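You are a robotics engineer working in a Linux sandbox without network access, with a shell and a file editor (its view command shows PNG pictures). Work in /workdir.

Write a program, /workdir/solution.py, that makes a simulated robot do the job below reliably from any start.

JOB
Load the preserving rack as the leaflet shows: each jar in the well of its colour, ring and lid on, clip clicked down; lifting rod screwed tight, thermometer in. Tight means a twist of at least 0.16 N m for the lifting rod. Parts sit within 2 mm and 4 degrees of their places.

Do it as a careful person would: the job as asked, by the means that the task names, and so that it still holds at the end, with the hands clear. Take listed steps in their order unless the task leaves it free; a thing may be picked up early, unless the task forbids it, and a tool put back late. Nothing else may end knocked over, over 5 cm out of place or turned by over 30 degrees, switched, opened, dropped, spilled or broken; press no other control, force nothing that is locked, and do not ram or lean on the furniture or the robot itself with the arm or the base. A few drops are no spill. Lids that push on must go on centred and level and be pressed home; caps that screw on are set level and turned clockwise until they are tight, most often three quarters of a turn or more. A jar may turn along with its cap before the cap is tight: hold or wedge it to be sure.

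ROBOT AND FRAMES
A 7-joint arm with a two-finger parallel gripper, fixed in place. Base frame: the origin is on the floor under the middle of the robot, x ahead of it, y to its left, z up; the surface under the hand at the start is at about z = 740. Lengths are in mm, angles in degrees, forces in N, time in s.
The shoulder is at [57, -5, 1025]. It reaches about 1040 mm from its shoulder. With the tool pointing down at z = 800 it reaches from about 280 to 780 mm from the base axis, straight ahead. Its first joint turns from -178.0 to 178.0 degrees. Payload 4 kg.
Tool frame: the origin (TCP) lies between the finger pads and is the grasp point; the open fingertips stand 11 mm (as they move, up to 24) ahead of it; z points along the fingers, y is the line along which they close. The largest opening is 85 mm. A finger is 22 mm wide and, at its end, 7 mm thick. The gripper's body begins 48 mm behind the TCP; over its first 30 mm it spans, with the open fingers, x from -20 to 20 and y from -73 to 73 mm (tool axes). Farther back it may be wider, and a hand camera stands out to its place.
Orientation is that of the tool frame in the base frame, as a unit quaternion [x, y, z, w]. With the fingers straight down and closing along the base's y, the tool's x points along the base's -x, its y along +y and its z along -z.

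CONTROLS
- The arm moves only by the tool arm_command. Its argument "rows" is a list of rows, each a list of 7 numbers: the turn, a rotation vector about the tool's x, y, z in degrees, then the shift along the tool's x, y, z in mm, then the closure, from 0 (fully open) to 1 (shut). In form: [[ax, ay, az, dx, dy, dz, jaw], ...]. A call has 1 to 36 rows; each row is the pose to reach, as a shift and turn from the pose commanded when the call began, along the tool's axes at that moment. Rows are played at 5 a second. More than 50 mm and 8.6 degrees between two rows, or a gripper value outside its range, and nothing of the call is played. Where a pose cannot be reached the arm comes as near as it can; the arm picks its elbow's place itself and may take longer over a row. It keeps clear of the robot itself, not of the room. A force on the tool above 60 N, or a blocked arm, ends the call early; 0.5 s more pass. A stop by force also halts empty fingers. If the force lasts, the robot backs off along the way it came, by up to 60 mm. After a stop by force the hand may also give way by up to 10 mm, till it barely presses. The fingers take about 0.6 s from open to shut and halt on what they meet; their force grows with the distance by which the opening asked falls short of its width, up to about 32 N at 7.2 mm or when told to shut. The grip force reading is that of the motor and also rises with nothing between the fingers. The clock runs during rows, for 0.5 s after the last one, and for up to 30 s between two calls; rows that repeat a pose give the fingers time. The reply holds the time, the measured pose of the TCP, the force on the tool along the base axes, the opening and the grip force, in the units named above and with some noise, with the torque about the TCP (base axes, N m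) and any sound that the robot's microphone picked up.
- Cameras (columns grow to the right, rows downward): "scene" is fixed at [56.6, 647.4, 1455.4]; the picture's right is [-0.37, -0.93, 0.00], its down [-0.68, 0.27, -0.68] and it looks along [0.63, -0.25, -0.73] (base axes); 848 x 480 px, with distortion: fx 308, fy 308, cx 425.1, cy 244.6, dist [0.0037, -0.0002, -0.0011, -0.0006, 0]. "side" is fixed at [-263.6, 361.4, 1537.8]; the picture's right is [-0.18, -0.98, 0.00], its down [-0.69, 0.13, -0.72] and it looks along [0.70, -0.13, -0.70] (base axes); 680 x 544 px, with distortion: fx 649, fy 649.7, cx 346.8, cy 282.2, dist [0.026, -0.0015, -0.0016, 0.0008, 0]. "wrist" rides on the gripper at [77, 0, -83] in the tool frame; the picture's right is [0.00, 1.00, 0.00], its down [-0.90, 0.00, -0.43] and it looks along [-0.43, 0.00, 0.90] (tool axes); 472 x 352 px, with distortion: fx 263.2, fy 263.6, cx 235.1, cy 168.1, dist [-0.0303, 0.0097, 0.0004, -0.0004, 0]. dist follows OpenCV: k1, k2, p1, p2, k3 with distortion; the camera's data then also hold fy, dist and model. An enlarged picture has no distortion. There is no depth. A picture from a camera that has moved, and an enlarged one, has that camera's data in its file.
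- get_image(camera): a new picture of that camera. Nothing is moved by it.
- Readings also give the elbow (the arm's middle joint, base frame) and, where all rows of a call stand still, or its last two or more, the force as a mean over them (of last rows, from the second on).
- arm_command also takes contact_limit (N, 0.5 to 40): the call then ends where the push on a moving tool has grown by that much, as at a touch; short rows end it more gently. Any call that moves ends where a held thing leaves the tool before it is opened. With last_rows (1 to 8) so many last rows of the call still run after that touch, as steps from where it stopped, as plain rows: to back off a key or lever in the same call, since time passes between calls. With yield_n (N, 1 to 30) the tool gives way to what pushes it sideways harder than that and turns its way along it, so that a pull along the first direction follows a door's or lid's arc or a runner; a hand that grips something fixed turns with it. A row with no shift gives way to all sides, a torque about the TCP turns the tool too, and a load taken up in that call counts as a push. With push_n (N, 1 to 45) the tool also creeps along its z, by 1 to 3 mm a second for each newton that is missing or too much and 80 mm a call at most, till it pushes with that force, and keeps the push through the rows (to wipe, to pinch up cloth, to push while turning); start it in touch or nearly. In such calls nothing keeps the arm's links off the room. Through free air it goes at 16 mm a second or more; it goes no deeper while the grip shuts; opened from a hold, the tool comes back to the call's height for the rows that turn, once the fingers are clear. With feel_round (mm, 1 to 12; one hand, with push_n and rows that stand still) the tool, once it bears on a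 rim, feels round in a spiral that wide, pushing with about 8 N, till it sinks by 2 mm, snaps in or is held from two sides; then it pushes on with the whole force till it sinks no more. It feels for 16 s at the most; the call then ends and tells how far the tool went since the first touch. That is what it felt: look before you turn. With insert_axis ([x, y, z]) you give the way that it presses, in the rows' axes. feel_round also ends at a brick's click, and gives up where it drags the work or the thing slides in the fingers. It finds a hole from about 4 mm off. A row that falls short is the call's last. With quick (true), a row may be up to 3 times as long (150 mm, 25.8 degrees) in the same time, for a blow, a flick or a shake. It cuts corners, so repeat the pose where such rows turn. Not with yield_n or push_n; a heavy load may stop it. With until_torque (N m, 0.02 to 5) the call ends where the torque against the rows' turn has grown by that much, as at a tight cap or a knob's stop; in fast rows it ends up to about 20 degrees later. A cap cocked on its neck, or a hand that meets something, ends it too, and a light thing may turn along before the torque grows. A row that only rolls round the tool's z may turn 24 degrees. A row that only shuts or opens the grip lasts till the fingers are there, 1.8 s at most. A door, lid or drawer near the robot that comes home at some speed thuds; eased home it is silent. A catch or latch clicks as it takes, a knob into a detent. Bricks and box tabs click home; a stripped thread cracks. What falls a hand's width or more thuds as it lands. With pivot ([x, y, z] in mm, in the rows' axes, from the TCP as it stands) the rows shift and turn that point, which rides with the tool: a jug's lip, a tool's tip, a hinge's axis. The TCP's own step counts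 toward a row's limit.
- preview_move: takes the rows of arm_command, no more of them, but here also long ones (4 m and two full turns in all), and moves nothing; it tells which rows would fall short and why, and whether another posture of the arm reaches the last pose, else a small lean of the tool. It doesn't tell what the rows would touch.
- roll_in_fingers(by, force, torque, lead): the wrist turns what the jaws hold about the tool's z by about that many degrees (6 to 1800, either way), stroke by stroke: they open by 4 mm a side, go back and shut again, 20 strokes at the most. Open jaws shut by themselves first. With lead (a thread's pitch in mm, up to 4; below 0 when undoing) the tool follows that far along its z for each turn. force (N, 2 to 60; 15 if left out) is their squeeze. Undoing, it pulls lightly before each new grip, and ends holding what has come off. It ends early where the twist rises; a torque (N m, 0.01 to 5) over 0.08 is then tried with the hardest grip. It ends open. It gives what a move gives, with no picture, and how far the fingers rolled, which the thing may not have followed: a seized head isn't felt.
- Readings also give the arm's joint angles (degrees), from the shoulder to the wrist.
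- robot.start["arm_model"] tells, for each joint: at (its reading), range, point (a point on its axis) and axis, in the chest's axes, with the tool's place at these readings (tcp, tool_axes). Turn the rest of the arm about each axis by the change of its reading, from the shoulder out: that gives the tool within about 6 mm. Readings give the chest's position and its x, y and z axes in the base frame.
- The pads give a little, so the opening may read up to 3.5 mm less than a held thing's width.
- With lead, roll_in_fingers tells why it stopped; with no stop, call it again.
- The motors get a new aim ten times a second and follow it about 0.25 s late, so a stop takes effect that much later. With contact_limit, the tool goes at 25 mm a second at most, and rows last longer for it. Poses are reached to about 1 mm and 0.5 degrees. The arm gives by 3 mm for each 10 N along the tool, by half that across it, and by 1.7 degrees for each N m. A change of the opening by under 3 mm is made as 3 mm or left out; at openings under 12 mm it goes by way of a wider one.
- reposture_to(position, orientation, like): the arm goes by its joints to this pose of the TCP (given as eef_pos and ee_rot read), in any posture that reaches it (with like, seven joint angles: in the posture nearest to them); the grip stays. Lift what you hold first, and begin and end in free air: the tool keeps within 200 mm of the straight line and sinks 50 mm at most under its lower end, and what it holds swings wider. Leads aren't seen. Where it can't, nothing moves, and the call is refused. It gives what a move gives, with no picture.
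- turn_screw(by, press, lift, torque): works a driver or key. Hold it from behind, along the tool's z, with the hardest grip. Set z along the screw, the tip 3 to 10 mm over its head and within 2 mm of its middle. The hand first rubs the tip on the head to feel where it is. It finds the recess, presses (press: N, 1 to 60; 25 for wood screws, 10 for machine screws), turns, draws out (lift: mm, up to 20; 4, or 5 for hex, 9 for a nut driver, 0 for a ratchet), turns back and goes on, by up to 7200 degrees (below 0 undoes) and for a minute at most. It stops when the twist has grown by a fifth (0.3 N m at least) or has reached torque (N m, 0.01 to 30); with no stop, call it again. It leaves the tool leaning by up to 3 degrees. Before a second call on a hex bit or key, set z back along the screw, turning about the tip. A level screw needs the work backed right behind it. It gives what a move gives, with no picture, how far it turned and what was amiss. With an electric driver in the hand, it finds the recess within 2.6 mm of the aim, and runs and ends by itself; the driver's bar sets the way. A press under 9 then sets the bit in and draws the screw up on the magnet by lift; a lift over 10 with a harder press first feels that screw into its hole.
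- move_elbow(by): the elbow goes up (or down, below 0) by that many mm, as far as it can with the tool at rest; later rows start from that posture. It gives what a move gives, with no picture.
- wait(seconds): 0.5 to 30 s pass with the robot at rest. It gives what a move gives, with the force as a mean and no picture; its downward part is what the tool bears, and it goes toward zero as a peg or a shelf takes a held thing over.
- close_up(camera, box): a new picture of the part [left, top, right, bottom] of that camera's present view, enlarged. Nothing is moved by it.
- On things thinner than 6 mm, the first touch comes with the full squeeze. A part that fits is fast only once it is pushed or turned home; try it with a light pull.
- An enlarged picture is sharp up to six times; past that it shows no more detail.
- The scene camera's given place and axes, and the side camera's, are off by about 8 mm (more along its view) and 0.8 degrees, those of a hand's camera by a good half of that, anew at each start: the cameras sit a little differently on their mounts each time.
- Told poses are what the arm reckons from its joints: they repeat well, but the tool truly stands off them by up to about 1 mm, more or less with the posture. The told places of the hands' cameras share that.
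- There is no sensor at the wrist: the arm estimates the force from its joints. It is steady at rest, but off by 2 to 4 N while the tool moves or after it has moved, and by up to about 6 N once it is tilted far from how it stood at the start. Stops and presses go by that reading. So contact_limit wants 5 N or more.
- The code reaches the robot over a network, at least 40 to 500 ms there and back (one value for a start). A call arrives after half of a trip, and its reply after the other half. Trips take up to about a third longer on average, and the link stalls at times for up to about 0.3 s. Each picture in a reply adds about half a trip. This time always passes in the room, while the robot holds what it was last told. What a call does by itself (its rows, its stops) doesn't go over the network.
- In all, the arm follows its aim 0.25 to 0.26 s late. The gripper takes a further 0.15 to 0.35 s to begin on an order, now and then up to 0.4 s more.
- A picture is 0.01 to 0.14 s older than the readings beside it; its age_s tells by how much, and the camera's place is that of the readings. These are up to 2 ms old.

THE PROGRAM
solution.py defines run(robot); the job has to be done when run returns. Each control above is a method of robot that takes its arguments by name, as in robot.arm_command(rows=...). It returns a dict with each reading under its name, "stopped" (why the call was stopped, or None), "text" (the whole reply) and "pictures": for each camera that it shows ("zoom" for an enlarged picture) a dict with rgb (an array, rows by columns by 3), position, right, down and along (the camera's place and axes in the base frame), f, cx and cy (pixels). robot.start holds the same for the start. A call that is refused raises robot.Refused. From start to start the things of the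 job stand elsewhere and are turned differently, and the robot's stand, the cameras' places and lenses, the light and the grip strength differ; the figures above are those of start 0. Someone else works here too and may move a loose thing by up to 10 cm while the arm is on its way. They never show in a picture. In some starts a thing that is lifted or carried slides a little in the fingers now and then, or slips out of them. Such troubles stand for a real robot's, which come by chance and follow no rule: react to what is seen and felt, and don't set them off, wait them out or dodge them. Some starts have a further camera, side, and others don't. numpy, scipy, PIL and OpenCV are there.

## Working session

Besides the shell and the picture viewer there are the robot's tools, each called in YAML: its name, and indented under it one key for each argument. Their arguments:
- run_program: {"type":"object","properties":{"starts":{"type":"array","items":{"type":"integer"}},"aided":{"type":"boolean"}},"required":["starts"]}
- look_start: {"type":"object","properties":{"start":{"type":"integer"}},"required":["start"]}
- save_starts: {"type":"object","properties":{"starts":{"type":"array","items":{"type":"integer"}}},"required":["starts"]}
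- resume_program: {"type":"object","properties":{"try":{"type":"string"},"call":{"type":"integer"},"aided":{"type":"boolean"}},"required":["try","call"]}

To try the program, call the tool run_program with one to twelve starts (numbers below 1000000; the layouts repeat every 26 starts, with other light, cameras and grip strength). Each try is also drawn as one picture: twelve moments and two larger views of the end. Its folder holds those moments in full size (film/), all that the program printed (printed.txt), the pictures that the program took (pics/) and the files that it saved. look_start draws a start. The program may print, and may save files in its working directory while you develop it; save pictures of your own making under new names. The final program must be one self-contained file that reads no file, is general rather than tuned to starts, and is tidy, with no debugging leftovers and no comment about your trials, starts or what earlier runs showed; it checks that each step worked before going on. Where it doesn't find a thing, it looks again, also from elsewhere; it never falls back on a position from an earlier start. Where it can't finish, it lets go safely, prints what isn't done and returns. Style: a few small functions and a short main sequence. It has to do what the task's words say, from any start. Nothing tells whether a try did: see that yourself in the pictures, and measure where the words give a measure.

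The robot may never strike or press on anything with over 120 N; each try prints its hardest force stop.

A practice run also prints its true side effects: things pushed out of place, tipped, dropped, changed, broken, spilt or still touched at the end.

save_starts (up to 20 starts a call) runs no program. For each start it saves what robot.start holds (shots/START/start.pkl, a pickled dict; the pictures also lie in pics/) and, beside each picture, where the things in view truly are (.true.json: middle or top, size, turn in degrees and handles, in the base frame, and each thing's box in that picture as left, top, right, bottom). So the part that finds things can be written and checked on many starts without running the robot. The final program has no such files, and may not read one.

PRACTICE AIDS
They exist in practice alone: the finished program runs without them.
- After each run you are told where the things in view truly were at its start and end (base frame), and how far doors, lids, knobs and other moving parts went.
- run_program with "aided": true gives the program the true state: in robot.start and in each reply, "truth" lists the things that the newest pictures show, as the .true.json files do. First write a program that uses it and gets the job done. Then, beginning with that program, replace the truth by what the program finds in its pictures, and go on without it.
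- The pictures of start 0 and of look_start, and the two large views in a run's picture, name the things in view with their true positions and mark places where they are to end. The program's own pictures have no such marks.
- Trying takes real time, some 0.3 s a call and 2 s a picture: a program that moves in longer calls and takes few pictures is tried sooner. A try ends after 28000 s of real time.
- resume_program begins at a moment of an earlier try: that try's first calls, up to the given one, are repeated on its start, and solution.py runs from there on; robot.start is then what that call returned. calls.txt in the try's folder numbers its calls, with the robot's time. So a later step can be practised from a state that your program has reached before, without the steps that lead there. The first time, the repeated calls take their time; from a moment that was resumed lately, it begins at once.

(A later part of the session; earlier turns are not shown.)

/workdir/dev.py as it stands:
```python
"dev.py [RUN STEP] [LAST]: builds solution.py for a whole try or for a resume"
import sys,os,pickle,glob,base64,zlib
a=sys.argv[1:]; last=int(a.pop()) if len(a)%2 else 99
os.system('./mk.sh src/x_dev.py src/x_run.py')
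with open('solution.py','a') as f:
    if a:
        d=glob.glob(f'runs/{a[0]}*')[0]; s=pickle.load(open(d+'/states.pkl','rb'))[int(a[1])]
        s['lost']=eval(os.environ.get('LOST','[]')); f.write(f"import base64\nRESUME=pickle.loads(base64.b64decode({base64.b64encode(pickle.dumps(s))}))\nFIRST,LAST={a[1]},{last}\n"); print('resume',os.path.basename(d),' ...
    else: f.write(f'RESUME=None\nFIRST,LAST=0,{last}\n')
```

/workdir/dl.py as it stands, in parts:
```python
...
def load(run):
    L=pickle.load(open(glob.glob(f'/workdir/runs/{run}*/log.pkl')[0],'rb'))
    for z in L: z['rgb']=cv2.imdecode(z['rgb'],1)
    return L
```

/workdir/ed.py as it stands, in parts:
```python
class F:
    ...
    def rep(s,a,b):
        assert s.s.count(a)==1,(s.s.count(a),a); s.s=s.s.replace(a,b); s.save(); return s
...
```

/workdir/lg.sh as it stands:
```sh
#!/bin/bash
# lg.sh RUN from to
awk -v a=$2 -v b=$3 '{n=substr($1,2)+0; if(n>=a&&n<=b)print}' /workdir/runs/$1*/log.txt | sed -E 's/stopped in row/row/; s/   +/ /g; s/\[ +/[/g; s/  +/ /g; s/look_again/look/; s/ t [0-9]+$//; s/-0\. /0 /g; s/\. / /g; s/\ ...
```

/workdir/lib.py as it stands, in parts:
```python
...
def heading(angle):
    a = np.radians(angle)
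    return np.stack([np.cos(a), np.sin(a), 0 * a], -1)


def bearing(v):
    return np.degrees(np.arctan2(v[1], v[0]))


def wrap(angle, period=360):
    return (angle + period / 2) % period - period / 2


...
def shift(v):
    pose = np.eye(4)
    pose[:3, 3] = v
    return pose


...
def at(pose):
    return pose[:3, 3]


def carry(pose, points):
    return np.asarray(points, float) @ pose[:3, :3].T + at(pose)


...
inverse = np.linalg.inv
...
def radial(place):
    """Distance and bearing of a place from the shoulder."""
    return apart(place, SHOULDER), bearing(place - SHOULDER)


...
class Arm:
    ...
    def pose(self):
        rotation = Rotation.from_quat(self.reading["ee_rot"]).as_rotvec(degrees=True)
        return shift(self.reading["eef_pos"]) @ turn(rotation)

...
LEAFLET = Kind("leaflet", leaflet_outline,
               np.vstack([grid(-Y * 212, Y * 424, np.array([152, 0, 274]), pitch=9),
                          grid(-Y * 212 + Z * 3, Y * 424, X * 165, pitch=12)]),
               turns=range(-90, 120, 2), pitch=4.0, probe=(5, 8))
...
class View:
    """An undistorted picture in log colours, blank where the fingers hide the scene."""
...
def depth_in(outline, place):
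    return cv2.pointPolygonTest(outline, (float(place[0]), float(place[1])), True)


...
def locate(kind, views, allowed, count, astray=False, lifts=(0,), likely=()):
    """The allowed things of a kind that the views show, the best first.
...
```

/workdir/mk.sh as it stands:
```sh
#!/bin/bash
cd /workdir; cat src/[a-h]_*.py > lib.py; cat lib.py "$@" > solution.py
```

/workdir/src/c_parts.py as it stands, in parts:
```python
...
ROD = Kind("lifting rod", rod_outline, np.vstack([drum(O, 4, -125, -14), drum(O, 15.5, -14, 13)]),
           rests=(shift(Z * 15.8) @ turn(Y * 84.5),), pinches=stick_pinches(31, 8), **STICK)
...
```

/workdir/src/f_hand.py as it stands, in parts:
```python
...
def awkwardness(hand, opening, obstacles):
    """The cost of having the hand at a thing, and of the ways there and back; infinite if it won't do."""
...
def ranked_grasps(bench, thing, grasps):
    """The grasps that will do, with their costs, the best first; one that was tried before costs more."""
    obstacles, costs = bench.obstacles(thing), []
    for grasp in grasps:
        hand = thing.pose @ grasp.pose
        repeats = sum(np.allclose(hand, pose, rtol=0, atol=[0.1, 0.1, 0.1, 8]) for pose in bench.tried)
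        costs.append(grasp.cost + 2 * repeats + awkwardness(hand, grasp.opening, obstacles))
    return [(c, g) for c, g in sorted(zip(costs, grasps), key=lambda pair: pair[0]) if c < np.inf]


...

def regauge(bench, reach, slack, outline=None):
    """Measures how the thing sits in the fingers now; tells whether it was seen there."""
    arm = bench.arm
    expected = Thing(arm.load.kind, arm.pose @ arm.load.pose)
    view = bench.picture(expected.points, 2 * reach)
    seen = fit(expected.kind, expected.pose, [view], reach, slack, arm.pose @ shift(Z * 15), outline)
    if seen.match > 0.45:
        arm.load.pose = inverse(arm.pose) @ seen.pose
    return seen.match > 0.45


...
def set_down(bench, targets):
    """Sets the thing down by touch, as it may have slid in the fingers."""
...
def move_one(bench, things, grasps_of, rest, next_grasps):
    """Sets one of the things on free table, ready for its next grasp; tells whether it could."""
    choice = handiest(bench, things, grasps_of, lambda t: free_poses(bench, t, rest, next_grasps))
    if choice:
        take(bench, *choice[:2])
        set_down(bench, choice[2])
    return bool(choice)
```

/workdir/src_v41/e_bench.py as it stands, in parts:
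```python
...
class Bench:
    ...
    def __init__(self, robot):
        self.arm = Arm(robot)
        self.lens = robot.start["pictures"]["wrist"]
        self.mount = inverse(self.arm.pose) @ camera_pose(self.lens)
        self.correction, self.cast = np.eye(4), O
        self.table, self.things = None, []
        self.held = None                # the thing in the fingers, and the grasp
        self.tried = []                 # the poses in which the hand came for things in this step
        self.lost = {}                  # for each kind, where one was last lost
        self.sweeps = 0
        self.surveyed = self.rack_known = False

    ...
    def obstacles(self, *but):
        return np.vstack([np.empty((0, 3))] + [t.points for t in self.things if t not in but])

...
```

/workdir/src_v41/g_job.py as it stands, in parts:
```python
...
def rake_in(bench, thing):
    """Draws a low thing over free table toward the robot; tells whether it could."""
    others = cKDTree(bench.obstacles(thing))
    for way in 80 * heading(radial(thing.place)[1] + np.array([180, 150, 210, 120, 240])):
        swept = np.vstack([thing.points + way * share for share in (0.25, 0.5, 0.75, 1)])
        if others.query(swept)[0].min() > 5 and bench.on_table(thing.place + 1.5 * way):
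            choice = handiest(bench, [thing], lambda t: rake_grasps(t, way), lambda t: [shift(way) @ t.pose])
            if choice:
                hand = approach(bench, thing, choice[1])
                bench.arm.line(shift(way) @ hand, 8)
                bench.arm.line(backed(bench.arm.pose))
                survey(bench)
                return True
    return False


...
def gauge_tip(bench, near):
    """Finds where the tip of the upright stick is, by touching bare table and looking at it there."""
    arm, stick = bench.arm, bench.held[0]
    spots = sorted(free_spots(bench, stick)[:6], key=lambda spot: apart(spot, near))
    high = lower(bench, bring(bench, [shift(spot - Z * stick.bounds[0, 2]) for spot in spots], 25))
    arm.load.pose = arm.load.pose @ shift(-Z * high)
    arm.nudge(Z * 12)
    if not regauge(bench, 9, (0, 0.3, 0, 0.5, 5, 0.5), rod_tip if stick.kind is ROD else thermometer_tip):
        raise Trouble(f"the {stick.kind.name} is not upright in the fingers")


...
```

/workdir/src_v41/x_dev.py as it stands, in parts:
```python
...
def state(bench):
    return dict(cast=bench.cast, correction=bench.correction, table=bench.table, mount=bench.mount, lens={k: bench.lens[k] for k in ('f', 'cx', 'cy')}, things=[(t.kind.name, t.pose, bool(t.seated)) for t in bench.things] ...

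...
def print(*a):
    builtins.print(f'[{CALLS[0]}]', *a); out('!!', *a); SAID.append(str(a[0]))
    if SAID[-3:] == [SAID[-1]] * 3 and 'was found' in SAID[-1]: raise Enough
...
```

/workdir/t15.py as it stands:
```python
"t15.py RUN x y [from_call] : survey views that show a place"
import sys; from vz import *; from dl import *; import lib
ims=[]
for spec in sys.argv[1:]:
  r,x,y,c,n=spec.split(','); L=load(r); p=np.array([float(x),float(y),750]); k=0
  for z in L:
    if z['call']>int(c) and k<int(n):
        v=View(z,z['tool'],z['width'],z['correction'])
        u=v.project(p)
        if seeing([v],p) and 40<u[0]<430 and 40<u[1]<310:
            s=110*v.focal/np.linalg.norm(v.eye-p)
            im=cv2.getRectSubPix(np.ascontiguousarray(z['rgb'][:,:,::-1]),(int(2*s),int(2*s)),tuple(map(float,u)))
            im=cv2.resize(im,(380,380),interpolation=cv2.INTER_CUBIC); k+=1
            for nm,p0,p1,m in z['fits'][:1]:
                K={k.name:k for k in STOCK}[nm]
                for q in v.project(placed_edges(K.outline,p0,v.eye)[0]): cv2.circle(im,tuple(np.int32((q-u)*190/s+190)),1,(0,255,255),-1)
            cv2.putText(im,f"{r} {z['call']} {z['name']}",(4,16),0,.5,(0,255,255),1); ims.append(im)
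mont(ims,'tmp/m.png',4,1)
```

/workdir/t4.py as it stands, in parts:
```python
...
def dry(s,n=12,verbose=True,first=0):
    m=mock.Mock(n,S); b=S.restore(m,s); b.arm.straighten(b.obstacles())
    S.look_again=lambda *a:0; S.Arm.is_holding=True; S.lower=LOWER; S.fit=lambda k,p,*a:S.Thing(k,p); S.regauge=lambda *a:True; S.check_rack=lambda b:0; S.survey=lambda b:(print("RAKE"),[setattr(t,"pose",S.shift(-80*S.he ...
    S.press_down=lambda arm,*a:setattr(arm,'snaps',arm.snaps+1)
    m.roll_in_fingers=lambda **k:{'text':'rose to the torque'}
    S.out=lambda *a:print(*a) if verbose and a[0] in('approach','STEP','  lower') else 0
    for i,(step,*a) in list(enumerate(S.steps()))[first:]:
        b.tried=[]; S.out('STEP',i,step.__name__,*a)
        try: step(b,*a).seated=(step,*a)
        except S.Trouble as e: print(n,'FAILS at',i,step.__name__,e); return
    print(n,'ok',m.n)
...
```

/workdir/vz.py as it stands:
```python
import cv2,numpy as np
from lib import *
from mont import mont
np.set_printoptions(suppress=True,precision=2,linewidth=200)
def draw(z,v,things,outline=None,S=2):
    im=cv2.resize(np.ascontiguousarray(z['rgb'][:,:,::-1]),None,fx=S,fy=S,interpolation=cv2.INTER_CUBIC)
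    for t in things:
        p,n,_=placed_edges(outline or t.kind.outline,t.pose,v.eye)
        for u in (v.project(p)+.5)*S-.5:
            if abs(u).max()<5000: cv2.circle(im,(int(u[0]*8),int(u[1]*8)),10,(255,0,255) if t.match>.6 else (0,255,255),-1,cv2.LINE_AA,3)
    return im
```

View /workdir/tmp/m.png

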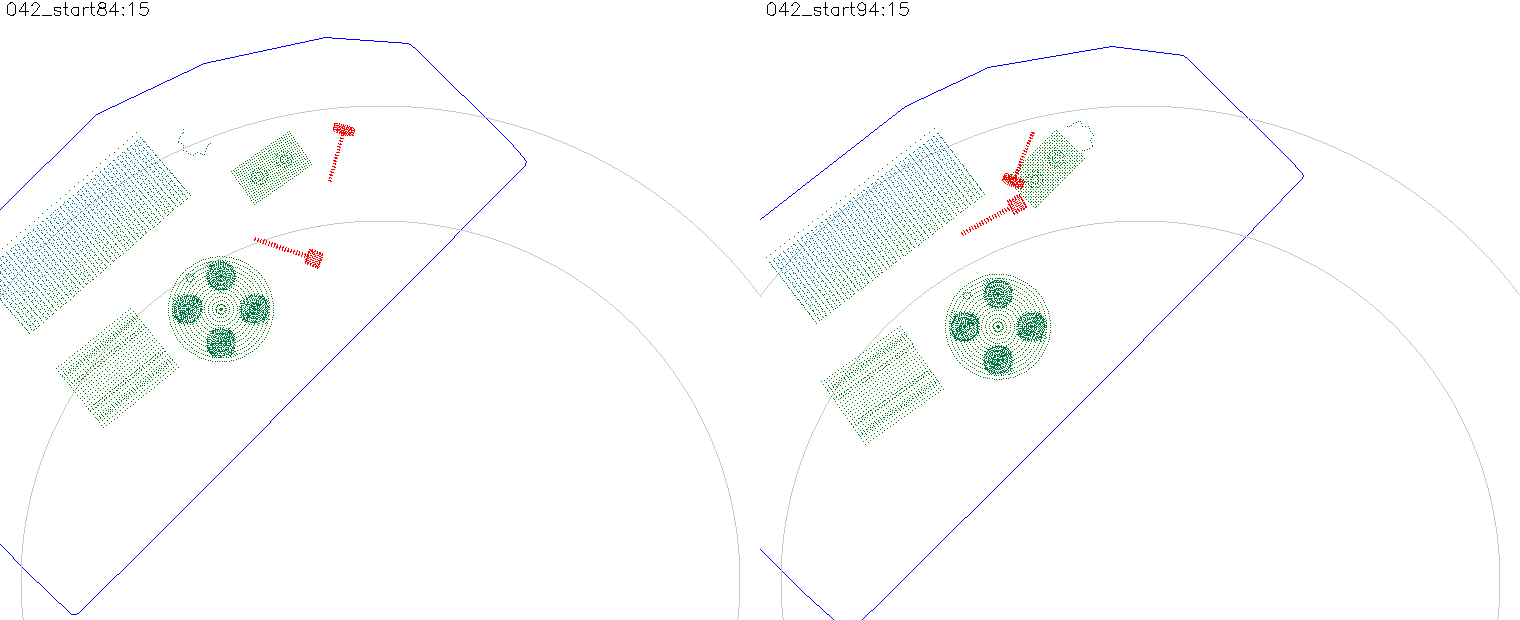

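```bash
cd /workdir; python - <<'P'
from ed import F
F('f_hand.py').rep('''    """The grasps that will do, with their costs, the best first; one that was tried before costs more."""
''','''    """The grasps that will do, with their costs, the best first; none is tried more than twice."""
''').rep('''        costs.append(grasp.cost + 2 * repeats + awkwardness(hand, grasp.opening, obstacles))
''','''        costs.append(grasp.cost + (0, 2, np.inf)[min(repeats, 2)]
                     + awkwardness(hand, grasp.opening, obstacles))
''').rep('''        set_down(bench, choice[2])
    return''','''        set_down(bench, choice[2])
        bench.tried = []
    return''').rep('''def regauge(bench, reach, slack, outline=None):''','''def regauge(bench, reach, slack, **how):''').rep('''arm.pose @ shift(Z * 15), outline)''','''arm.pose @ shift(Z * 15), **how)''')
F('g_job.py').rep('''    if not regauge(bench, 9, (0, 0.3, 0, 0.5, 5, 0.5), rod_tip if stick.kind is ROD else thermometer_tip):
''','''    tip = rod_tip if stick.kind is ROD else thermometer_tip
    if not regauge(bench, 9, (0, 0.3, 0, 0.5, 5, 0.5), outline=tip, lenient=True):
''').rep('''    """Draws a low thing over free table toward the robot; tells whether it could."""
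    others = cKDTree(bench.obstacles(thing))
    for way in 80 * heading(radial(thing.place)[1] + np.array([180, 150, 210, 120, 240])):
''','''    """Draws a low thing over free table toward the robot and into the open; tells whether it could."""
    others = cKDTree(bench.obstacles(thing))
    ways = 80 * heading(radial(thing.place)[1] + np.array([180, 150, 210, 120, 240]))
    for way in sorted(ways, key=lambda way: -min(others.query(thing.points + way)[0].min(), 80)):
''')
F('e_bench.py').rep('''# the poses in which the hand came for things in this step''','''# the poses in which the hand has come for the present thing''')
P
sed -i 's/S.regauge=lambda \*a:True/S.regauge=lambda *a,**k:True/' t4.py
python t25.py; python dev.py; ./smoke.sh; python t4.py -v 042_start84:15 042_start82:15 042_start86:15 | cut -c1-120 | grep -v lower; grep -n "STEP 8\|did not arrive" runs/042_start91/log.txt | head -3; sed -n '770,800p' runs/042_start91/calls.txt | cut -c1-100 | head -20
```

```text
unused run
[(16, 'wrist_angles'), (17, 'guesses'), (17, 'look_again'), (17, 'screw_tight'), (18, 'add_things'), (19, 'approach'), (19, 'find_rack'), (20, 'slide_ring'), (23, 'edge_offsets'), (23, 'locate'), (23, 'plan'), (24, 'survey')]
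[4] CRASH KeyError('smoke ok')
STEP 15 seat_clip yellow
approach clip polar [949.  23. 770.  11. -51.  13.] open 0 cost 4.1 t 2
RAKE
approach clip polar [857.  23. 764.  -4. -35.  -7.] open 70.2825905587154 cost 5.6 t 3
approach clip polar [530.  68. 763. -45.   1. -91.] open 76 cost 0.0 t 4
approach clip polar [530.  67. 794.   0.   0.  -0.] open 32 cost 0.0 t 4
STEP 16 seat_rod
approach lifting rod polar [651.  11. 767.  39. -22.  61.] open 47 cost 0.0 t 4
STEP 17 seat_thermometer
approach thermometer polar [870.   5. 776. -13. -33. -21.] open 18 cost 1.8 t 7
approach thermometer polar [630.   6. 768. -45.   1. -91.] open 58 cost 0.0 t 7
6 ok 102
STEP 15 seat_clip yellow
approach clip polar [923.  19. 766.  -2. -45.  -3.] open 42 cost 5.3 t 9
approach clip polar [626.   2. 763. -39. -22. -61.] open 76 cost 0.0 t 10
approach clip polar [580.  -2. 794.   0.   0.  -0.] open 32 cost 0.0 t 10
STEP 16 seat_rod
approach lifting rod polar [814.  -1. 770.  -9. -20.  65.] open 20 cost 1.1 t 11
approach lifting rod polar [630.  -7. 767.  45.   1.  91.] open 47 cost 0.0 t 12
STEP 17 seat_thermometer
approach thermometer polar [607.  14. 774.  -0.  -0.  29.] open 18 cost 0.0 t 17
approach thermometer polar [605.   7. 768. -45.   1. -91.] open 58 cost 0.0 t 18
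4 ok 108
STEP 15 seat_clip yellow
approach clip polar [934.  18. 765. -21. -47. -24.] open 42 cost 5.6 t 20
approach clip polar [675.  10. 763.  20. -35.  30.] open 76 cost 0.3 t 21
approach clip polar [630.  13. 794.   0.   0.   0.] open 32 cost 0.0 t 21
STEP 16 seat_rod
approach lifting rod polar [556.   3. 768. -27. -26. -46.] open 47 cost 0.7 t 21
STEP 17 seat_thermometer
approach thermometer polar [854.   7. 776. -14. -32. -23.] open 18 cost 1.8 t 23
approach thermometer polar [605.   9. 768.  45.   1.  91.] open 58 cost 0.0 t 23
8 ok 95
120:[499] STEP 8 seat_ring purple
148:[783] !! Trouble: the ring did not arrive
158:[934] !! Trouble: the ring did not arrive
770 995.6 s wait
771 995.9 s close_up
772 1003.8 s preview_move
773 1009.0 s arm_command
774 1010.3 s wait
775 1010.5 s close_up
776 1012.1 s arm_command
777 1013.9 s arm_command
778 1015.4 s arm_command
779 1017.3 s arm_command
780 1019.6 s arm_command
781 1020.1 s preview_move
782 1028.1 s arm_command
783 1029.4 s arm_command
784 1031.0 s arm_command
785 1031.2 s preview_move
786 1035.2 s arm_command
787 1037.2 s reposture_to
788 1037.4 s preview_move
789 1040.5 s arm_command
```

```bash
cd /workdir; LOST="[('ring',564,311)]" python dev.py 042_start91 8 10; sed -n '538,548p' runs/042_start91/calls.txt
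```

```text
resume 042_start91 call 499
538 738.8 s arm_command
539 739.9 s arm_command
540 741.8 s arm_command
541 743.8 s arm_command
542 745.6 s arm_command
543 745.9 s preview_move
544 748.6 s arm_command
545 749.7 s reposture_to
546 749.9 s preview_move
547 753.1 s arm_command
548 754.3 s wait
```

resume_program:
  try: "042_start91"
  call: 545

```text
start 91: the program ran to its end; ended at 2274 s after 1174 calls; force stops 0; side effects: none; picture: runs/043_start91/film.png
truly, at the start (base frame, mm): preserving rack middle [548.0, 104.0, 766.0], turned 2.0 degrees; green baby food jar middle [378.0, 276.0, 772.0], turned 68.0 degrees; rubber sealing ring middle [543.0, 433.0, 756.0], turned 9.0 degrees; glass jar lid middle [379.0, 36.0, 746.0], turned -135.0 degrees; orange baby food jar middle [318.0, 361.0, 772.0], turned -97.0 degrees; rubber sealing ring middle [557.0, 339.0, 756.0], turned 9.0 degrees; glass jar lid middle [560.0, -71.0, 746.0], turned 134.0 degrees; yellow baby food jar middle [436.0, 499.0, 772.0], turned -168.0 degrees; rubber sealing ring middle [628.0, 446.0, 756.0], turned 9.0 degrees; glass jar lid middle [394.0, -138.0, 746.0], turned -2.0 degrees; purple baby food jar middle [334.0, 122.0, 772.0], turned -176.0 degrees; rubber sealing ring middle [642.0, 352.0, 756.0], turned 9.0 degrees; glass jar lid middle [398.0, -283.0, 746.0], turned -5.0 degrees; preserving thermometer middle [683.0, -71.0, 752.0], turned 96.0 degrees; spring clip middle [480.0, -254.0, 748.0], turned 174.0 degrees; spring clip middle [564.0, -150.0, 748.0], turned 6.0 degrees
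truly, at the end (base frame, mm): preserving rack middle [548.0, 104.0, 766.0], turned 2.0 degrees; green baby food jar middle [503.0, 56.0, 779.0], turned 10.0 degrees; rubber sealing ring middle [593.0, 159.0, 804.0], turned -178.0 degrees; glass jar lid middle [596.0, 59.0, 811.0], turned -133.0 degrees; orange baby food jar middle [596.0, 59.0, 779.0], turned -140.0 degrees; rubber sealing ring middle [504.0, 50.0, 804.0], turned 2.0 degrees; glass jar lid middle [560.0, -71.0, 746.0], turned 134.0 degrees; yellow baby food jar middle [593.0, 154.0, 779.0], turned 88.0 degrees; rubber sealing ring middle [499.0, 155.0, 804.0], turned -178.0 degrees; glass jar lid middle [394.0, -138.0, 746.0], turned -2.0 degrees; purple baby food jar middle [500.0, 150.0, 779.0], turned -174.0 degrees; rubber sealing ring middle [597.0, 53.0, 804.0], turned 1.0 degrees; glass jar lid middle [398.0, -283.0, 746.0], turned -5.0 degrees; preserving thermometer middle [683.0, -71.0, 752.0], turned 96.0 degrees; spring clip middle [596.0, 59.0, 810.0], turned -178.0 degrees; spring clip middle [564.0, -150.0, 748.0], turned 6.0 degrees
[650] Trouble: the ring did not arrive
[801] Trouble: the ring did not arrive
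[989] Trouble: the ring did not arrive
[1144] Trouble: the ring did not arrive
[1306] Trouble: the ring did not arrive
```

```bash
cd /workdir; ./lg.sh 043_start91 500 2000 180 | grep -v -E "repo|check_load|rackcheck"
```

```text
[618] found 0 66s LACK ring
[638] found 1 (0, 9, 20, 40, 68) 8s ring 564,311,751:0.93 
[638] approach ring polar [573 28 768 12 -5 66] open 19 cost 4.0
[642] look #33 ring m 0.96 d [0.5 -0.6 0 ] [0 0 0.5] [563.5 310.2 751.1] yaw -85.5 tilt 13.0 
[642] look #33 ring m 0.92 d [-0.1 0.3 0 ] [0 0 -0.3] [563.8 310.3 751.1] yaw -85.9 tilt 13.0 
[645] arm_ [566.9, 266.9, 766.0] F [0.4, -1.9, 1.6] w 18.3 row 1: TOUCH 
[647] width 9.2
[650] !! Trouble: the ring did not arrive
[769] found 0 67s LACK ring
[789] found 1 (0, 9, 20, 40, 68) 7s ring 564,311,751:0.95 
[789] approach ring polar [573 28 768 12 -5 67] open 19 cost 4.0
[793] look #67 ring m 0.96 d [0.7 -0.7 0 ] [0 0 0.6] [563.5 310 751.3] yaw -85.1 tilt 13.2 
[793] look #67 ring m 0.93 d [-0.2 0.3 0 ] [0 0 -0.2] [563.8 310.2 751.3] yaw -85.3 tilt 13.2 
[798] width 8.4
[801] !! Trouble: the ring did not arrive
[920] found 0 67s ring 629,453,755:0.79 therm 736,-67,761:0.78 LACK ring
[940] found 1 (0, 9, 20, 40, 68) 8s ring 564,311,751:0.94 
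[940] approach ring polar [742 41 774 -3 -5 58] open 39 cost 1.5
[944] look #101 ring m 0.75 d [1.1 -1.1 0 ] [0 0 -1.3] [628.4 451.2 755 ] yaw -81.5 tilt 0.0 
[944] look #101 ring m 0.71 d [-0.3 0.3 0 ] [0 0 -0.6] [628.7 451.5 755 ] yaw -82.1 tilt 0.0 
[954] slide_ring #102 ring board m 1.00 d [-1.9 0.7 0 ] [0 0 -0.2] [594.4 392.9 740 ] yaw 98.5 tilt 0.0 
[954] slide_ring #102 ring m 0.98 d [0.1 1 0 ] [0 0 0.1] [648.9 326 755 ] yaw -82.0 tilt 0.0 
[954] approach ring polar [660 26 772 0 0 72] open 19 cost 0.0
[958] look #103 ring m 0.75 d [0.2 -0.4 0 ] [0 0 0.3] [648.5 325.7 755 ] yaw -81.7 tilt 0.0 
[958] look #103 ring m 0.74 d [0 0.2 0 ] [0 0 -0.3] [648.7 325.8 755 ] yaw -82.0 tilt 0.0 
[963] width 12.0
[970] regauge #105 ring m 0.75 d [-0.6 -0.1 -1.9] [0 0.9 -0.1] [500.2 151.4 849.8] yaw 92.1 tilt 1.1 
[977] look #106 ring m 0.95 d [-0.1 0 0.9] [0.2 -0.2 0 ] [499.8 150.3 806 ] yaw 91.7 tilt 0.5 
[977] STEP 9 seat_ring yellow
[977] approach ring polar [574 28 768 12 -5 67] open 19 cost 4.0
[981] look #107 ring m 0.98 d [2.4 -1.1 0 ] [0 0 0.2] [563.1 308.4 751.2] yaw -84.6 tilt 13.3 
[981] look #107 ring m 0.64 d [-0.3 0.2 0 ] [0 0 0.2] [563.3 308.7 751.2] yaw -84.4 tilt 13.3 
[984] arm_ [568.1, 265.7, 766.0] F [1.3, -2.6, 2.3] w 18.3 row 1: TOUCH 
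[986] width 9.2
[989] !! Trouble: the ring did not arrive
[1112] found 0 68s LACK ring
[1132] found 1 (0, 9, 20, 40, 68) 6s ring 564,309,750:0.94 
[1132] approach ring polar [574 28 766 13 -4 69] open 19 cost 4.0
[1136] look #142 ring m 0.72 d [0.6 -0.5 0 ] [0 0 -0] [563.6 308.6 750.3] yaw -83.9 tilt 13.8 
[1136] look #142 ring m 0.83 d [-0.2 0.3 0 ] [0 0 -0.2] [563.9 308.8 750.3] yaw -84.1 tilt 13.8 
[1139] arm_ [569.6, 265.0, 766.1] F [2.1, 0.2, 0.0] w 19.2 row 1: TOUCH 
[1141] width 9.9
[1144] !! Trouble: the ring did not arrive
[1275] found 0 70s LACK ring
[1295] found 1 (0, 9, 20, 40, 68) 6s ring 564,309,751:0.94 
[1295] approach ring polar [577 28 769 -9 4 -112] open 19 cost 0.5
[1299] look #179 ring m 0.62 d [0.1 -0.9 0 ] [0 0 0.2] [563.4 309 750.6] yaw -83.5 tilt 14.1 
[1299] look #179 ring m 0.87 d [-0.1 0.8 0 ] [0 0 -0.9] [564.2 309.1 750.6] yaw -84.4 tilt 14.1 
[1304] width 12.0
[1306] arm_ [410.3, 376.9, 808.3] F [2.8, -0.2, 1.2] w 8.4 row 7: the held thing left the tool 
[1306] !! Trouble: the ring did not arrive
[1429] found 0 68s therm 736,-68,761:0.79 LACK clip
[1540] found 1 43s LACK clip
[1651] found 2 44s clip 734,-58,759:0.48 
[1651] approach ring polar [493 46 766 0 0 36] open 19 cost 4.0
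[1655] look #263 ring m 0.64 d [0.6 -1 0 ] [0 0 0.1] [405 394.2 740 ] yaw -98.1 tilt 0.0 
[1655] look #263 ring m 0.78 d [-0.2 0.5 0 ] [0 0 -0.6] [405.5 394.3 740 ] yaw -98.7 tilt 0.0 
[1660] width 12.0
[1666] regauge #265 ring m 0.74 d [-0.4 -0.2 -3 ] [0.1 0.3 -0.5] [593.9 153.9 851.9] yaw 92.2 tilt 0.4 
[1673] look #266 ring m 0.99 d [-0.2 0.3 1.9] [-0.8 -0.8 0.2] [594 153.6 806.5] yaw 92.4 tilt 1.3 
[1673] real 1491.2083497047424
```

```bash
cd /workdir; grep " clip " runs/042_start91/log.txt | head -4 | cut -c1-100; python - <<'P'
import pickle,numpy as np
for n,p,s in pickle.load(open('runs/043_start91/state.pkl','rb'))['things']:
    if n=='clip': print(n,p[:3,3].round(),s)
P
python t15.py 043_start91,734,-58,1160,2 043_start91,734,-58,1320,6
```

```text
[163]   clip [ 589.4 -300.   748. ] yaw 3.9 tilt 90.0 m 1.00 v4 
[163]   clip [ 565.8 -149.4  748. ] yaw 6.2 tilt 90.0 m 0.99 v4 
[163]   clip [ 481.2 -255.3  748. ] yaw 174.1 tilt 90.0 m 0.99 v4 
[163]   clip [ 781.7 -145.3  748. ] yaw -110.8 tilt 90.0 m 0.97 v5 
clip [597.  60. 810.] True
clip [ 589. -300.  748.] False
clip [ 566. -149.  748.] False
clip [734. -58. 759.] False
```

View /workdir/tmp/m.png

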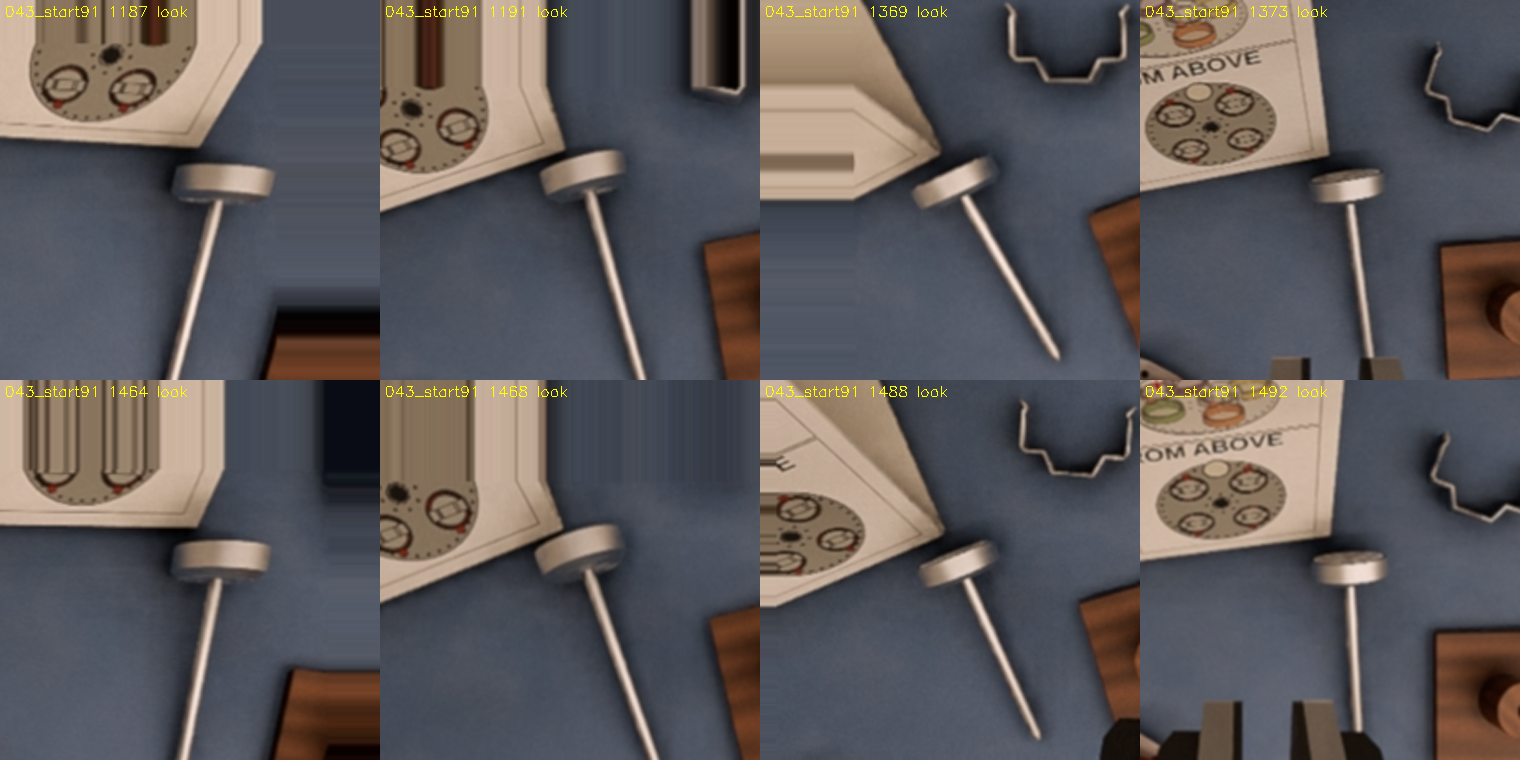

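```bash
cd /workdir; python - <<'P'
import pickle,numpy as np
from lib import *
for r in ('042_start91','043_start91'):
  S=pickle.load(open(f'runs/{r}/states.pkl','rb')); S['end']=pickle.load(open(f'runs/{r}/state.pkl','rb'))
  for k,s in S.items():
    for n,p,_ in s['things']:
        if n=='leaflet' and k in (0,8,9,10,'end'): print(r,k,at(p).round(),round(bearing(p[:3,0]),1),carry(inverse(p),[781.7,-145.3,748]).round())
P
cat t31.py
```

```text
042_start91 0 [731. 150. 740.] 6.3 [  18. -299.    8.]
042_start91 8 [731. 150. 740.] 6.4 [  18. -299.    8.]
042_start91 end [731. 150. 740.] 6.3 [  18. -300.    8.]
043_start91 8 [731. 150. 740.] 6.4 [  18. -299.    8.]
043_start91 9 [731. 151. 740.] 6.3 [  18. -300.    8.]
043_start91 10 [743.  34. 740.] 6.3 [  18. -183.    8.]
043_start91 end [743.  34. 740.] 6.3 [  18. -183.    8.]
"t31.py RUN[:STEP]...: leaflet estimate drawn on the sweep picture that shows each of its ends best"
import sys,pickle,numpy as np,cv2,lib as S
from vz import mont
ims=[]
for a in sys.argv[1:]:
    r,_,k=a.partition(':'); P=pickle.load(open(f'runs/{r}/log.pkl','rb')); s=pickle.load(open(f'runs/{r}/states.pkl','rb'))[int(k or 0)]
    pose=[p for n,p,_ in s['things'] if n=='leaflet'][0]
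    vs=[]
    for p in P[5:34]:
        rgb=cv2.imdecode(p['rgb'],1); v=S.View(dict(p,rgb=rgb),p['tool'],p['width'],s['correction']); vs.append((v,rgb))
    for e in (1,-1):
        q=S.carry(pose,[0,211*e,0]); v,rgb=min(vs,key=lambda x:np.linalg.norm(x[0].project(q)-np.array(x[1].shape[1::-1])/2))
        im=rgb[...,::-1].copy()
        for u in v.project(S.placed_edges(S.leaflet_outline,pose,v.eye)[0]): cv2.circle(im,tuple(np.int32(u)),3,(0,0,255),-1)
        cv2.putText(im,a[4:],(5,25),0,1,(0,255,255),2); ims.append(cv2.resize(im,(320,260)))
mont(ims,'tmp/m.png',min(len(ims),6),1)
```

```bash
cd /workdir; ./mk.sh; cat > t45.py <<'P'
"leaflet candidates in every stored sweep"
import pickle,glob,sys,time
import lib
from lib import *
np.set_printoptions(suppress=True,precision=1,linewidth=200)
def view(z,cast,c):
    p=dict(z,rgb=cv2.imdecode(z['rgb'],1)); v=View(p,z['tool'],z['width'],c); v.colours-=cast; return v
def sweeps(P):
    cur=[]; last=0
    for z in P:
        if z['name']=='look' and not z['fits'] and z['position'][2]>1085 and z['call']-last<12: cur.append(z)
        else:
            if len(cur)>=15: yield cur
            cur=[z] if z['name']=='look' and z['position'][2]>1085 else []
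        last=z['call']
    if len(cur)>=15: yield cur
def cases(runs,most=3):
    for r in runs:
        P=pickle.load(open(r+'/log.pkl','rb')); SS=pickle.load(open(r+'/states.pkl','rb')); s=SS[min(SS)]
        true=[p for n,p,_ in s['things'] if n=='leaflet'][0]
        for k,sw in enumerate(sweeps(P)):
            if k==0 and min(SS)==0: sw=sw[5:]
            if k<most: yield r,sw[0]['call'],[view(z,s['cast'],s['correction']) for z in sw[:26]],true,s
if __name__=='__main__':
  for r,c,views,true,s in cases(sys.argv[1:],9):
    ok=lambda t: depth_in(s['table'],t.place)>100 and abs(wrap(bearing(t.pose[:3,0])-radial(t.place)[1]))<=60
    t0=time.time(); F=locate(LEAFLET,views,ok,1,likely=[true])
    print(r[5:],c,len(views),f'{time.time()-t0:.0f}s',' | '.join(f'{t.match:.2f} v{len(t.views)} {carry(inverse(true),t.place)[:2].round()}' for t in F[:4]))
P
python t45.py runs/043_start91 runs/042_start8[2345] 2>&1 | cut -c1-170
```

```text
043_start91 507 26 2s 0.74 v5 [0. 0.] | 0.56 v5 [-0. 36.] | 0.53 v5 [ -0. -59.] | 0.51 v3 [  -0. -117.]
043_start91 658 26 2s 0.71 v5 [-0. -0.] | 0.58 v5 [-0. 84.] | 0.53 v3 [ -1. -35.] | 0.50 v3 [-182.  209.]
043_start91 809 26 2s 0.88 v5 [-0.  0.] | 0.73 v2 [  -0. -116.] | 0.71 v4 [ -0. -36.] | 0.69 v3 [-0. 69.]
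043_start91 997 26 2s 0.69 v5 [0. 0.] | 0.53 v3 [ -1. -58.] | 0.51 v3 [  -1. -117.] | 0.49 v5 [-185.  295.]
043_start91 1152 26 2s 0.70 v5 [-0. -0.] | 0.53 v3 [ -1. -61.] | 0.52 v5 [-1. 36.] | 0.51 v5 [-0. 83.]
043_start91 1314 26 2s 0.77 v2 [  -0. -117.] | 0.76 v5 [0. 0.] | 0.62 v3 [-0. 69.] | 0.61 v5 [-0. 40.]
043_start91 1433 26 2s 0.72 v5 [-0. -0.] | 0.57 v5 [-0. 36.] | 0.56 v3 [ -0. -65.] | 0.48 v5 [  -0. -117.]
042_start82 28 25 2s 1.00 v5 [0. 0.] | 0.74 v6 [ 0. 50.] | 0.69 v5 [ 0. 81.] | 0.63 v5 [   0. -140.]
042_start82 640 25 2s 1.00 v4 [ 0. -0.] | 0.69 v5 [ 0. 50.] | 0.59 v6 [   0. -141.] | 0.47 v3 [-197.   80.]
042_start82 751 25 2s 1.00 v3 [ 1. -0.] | 0.71 v4 [ 1. 71.] | 0.66 v3 [  0. -88.] | 0.45 v3 [-197.   81.]
042_start82 862 24 2s 1.00 v5 [ 0. -0.] | 0.72 v5 [ 0. 50.] | 0.68 v5 [   0. -111.] | 0.67 v4 [ 0. 81.]
042_start82 969 24 2s 1.00 v4 [ 0. -0.] | 0.76 v5 [ 1. 41.] | 0.68 v5 [ 0. 71.] | 0.63 v5 [   0. -112.]
042_start82 1076 25 2s 1.00 v4 [0. 0.] | 0.81 v3 [ 0. 41.] | 0.70 v4 [  0. -73.] | 0.67 v4 [ 1. 81.]
042_start82 1187 24 2s 1.00 v4 [ 0. -0.] | 0.72 v5 [ 0. 71.] | 0.56 v6 [   0. -161.] | 0.36 v3 [-193.  -15.]
042_start82 1294 24 2s 1.00 v3 [ 0. -0.] | 0.74 v5 [ 1. 41.] | 0.67 v3 [ 1. 81.] | 0.59 v4 [   0. -111.]
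042_start82 1401 25 2s 1.00 v5 [0. 0.] | 0.74 v6 [ 0. 41.] | 0.71 v5 [ 1. 81.] | 0.64 v5 [   0. -152.]
042_start83 28 24 2s 1.00 v4 [-0. -0.] | 0.81 v4 [ -0. -31.] | 0.75 v5 [  0. -89.] | 0.74 v6 [-0. 40.]
042_start83 656 25 2s 1.00 v4 [-0.  0.] | 0.80 v4 [-0. 41.] | 0.74 v4 [ -0. -37.] | 0.70 v3 [ 0. 71.]
042_start84 31 19 2s 1.00 v4 [0. 0.] | 0.82 v4 [ -0. -36.] | 0.74 v4 [-0. 41.] | 0.74 v5 [-0. 81.]
042_start84 162 20 2s 1.00 v4 [-0. -0.] | 0.77 v5 [-0. 40.] | 0.69 v5 [  -1. -111.] | 0.69 v5 [-0. 71.]
042_start84 692 22 2s 1.00 v4 [-0. -0.] | 0.81 v4 [ -1. -36.] | 0.79 v4 [-1. 40.] | 0.73 v5 [-1. 71.]
042_start84 799 21 2s 1.00 v4 [-0. -0.] | 0.78 v4 [ -0. -88.] | 0.74 v5 [-0. 41.] | 0.71 v5 [-0. 81.]
042_start84 901 20 1s 1.00 v4 [-0. -0.] | 0.75 v5 [-0. 50.] | 0.68 v5 [  -1. -111.] | 0.68 v6 [-0. 80.]
042_start84 1003 22 2s 1.00 v4 [-0. -0.] | 0.79 v4 [-1. 40.] | 0.78 v4 [ -1. -50.] | 0.73 v5 [-1. 70.]
042_start84 1122 21 2s 1.00 v4 [-0. -0.] | 0.75 v5 [-0. 40.] | 0.69 v5 [-0. 80.] | 0.64 v5 [  -0. -161.]
042_start84 1229 22 2s 1.00 v4 [-1. -0.] | 0.78 v4 [-1. 40.] | 0.69 v5 [ -1. -73.] | 0.69 v5 [  -1. -111.]
042_start85 28 26 3s 0.97 v5 [-0.  0.] | 0.69 v4 [ -0. -86.] | 0.67 v5 [  -0. -111.] | 0.66 v5 [  -0. -161.]
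```

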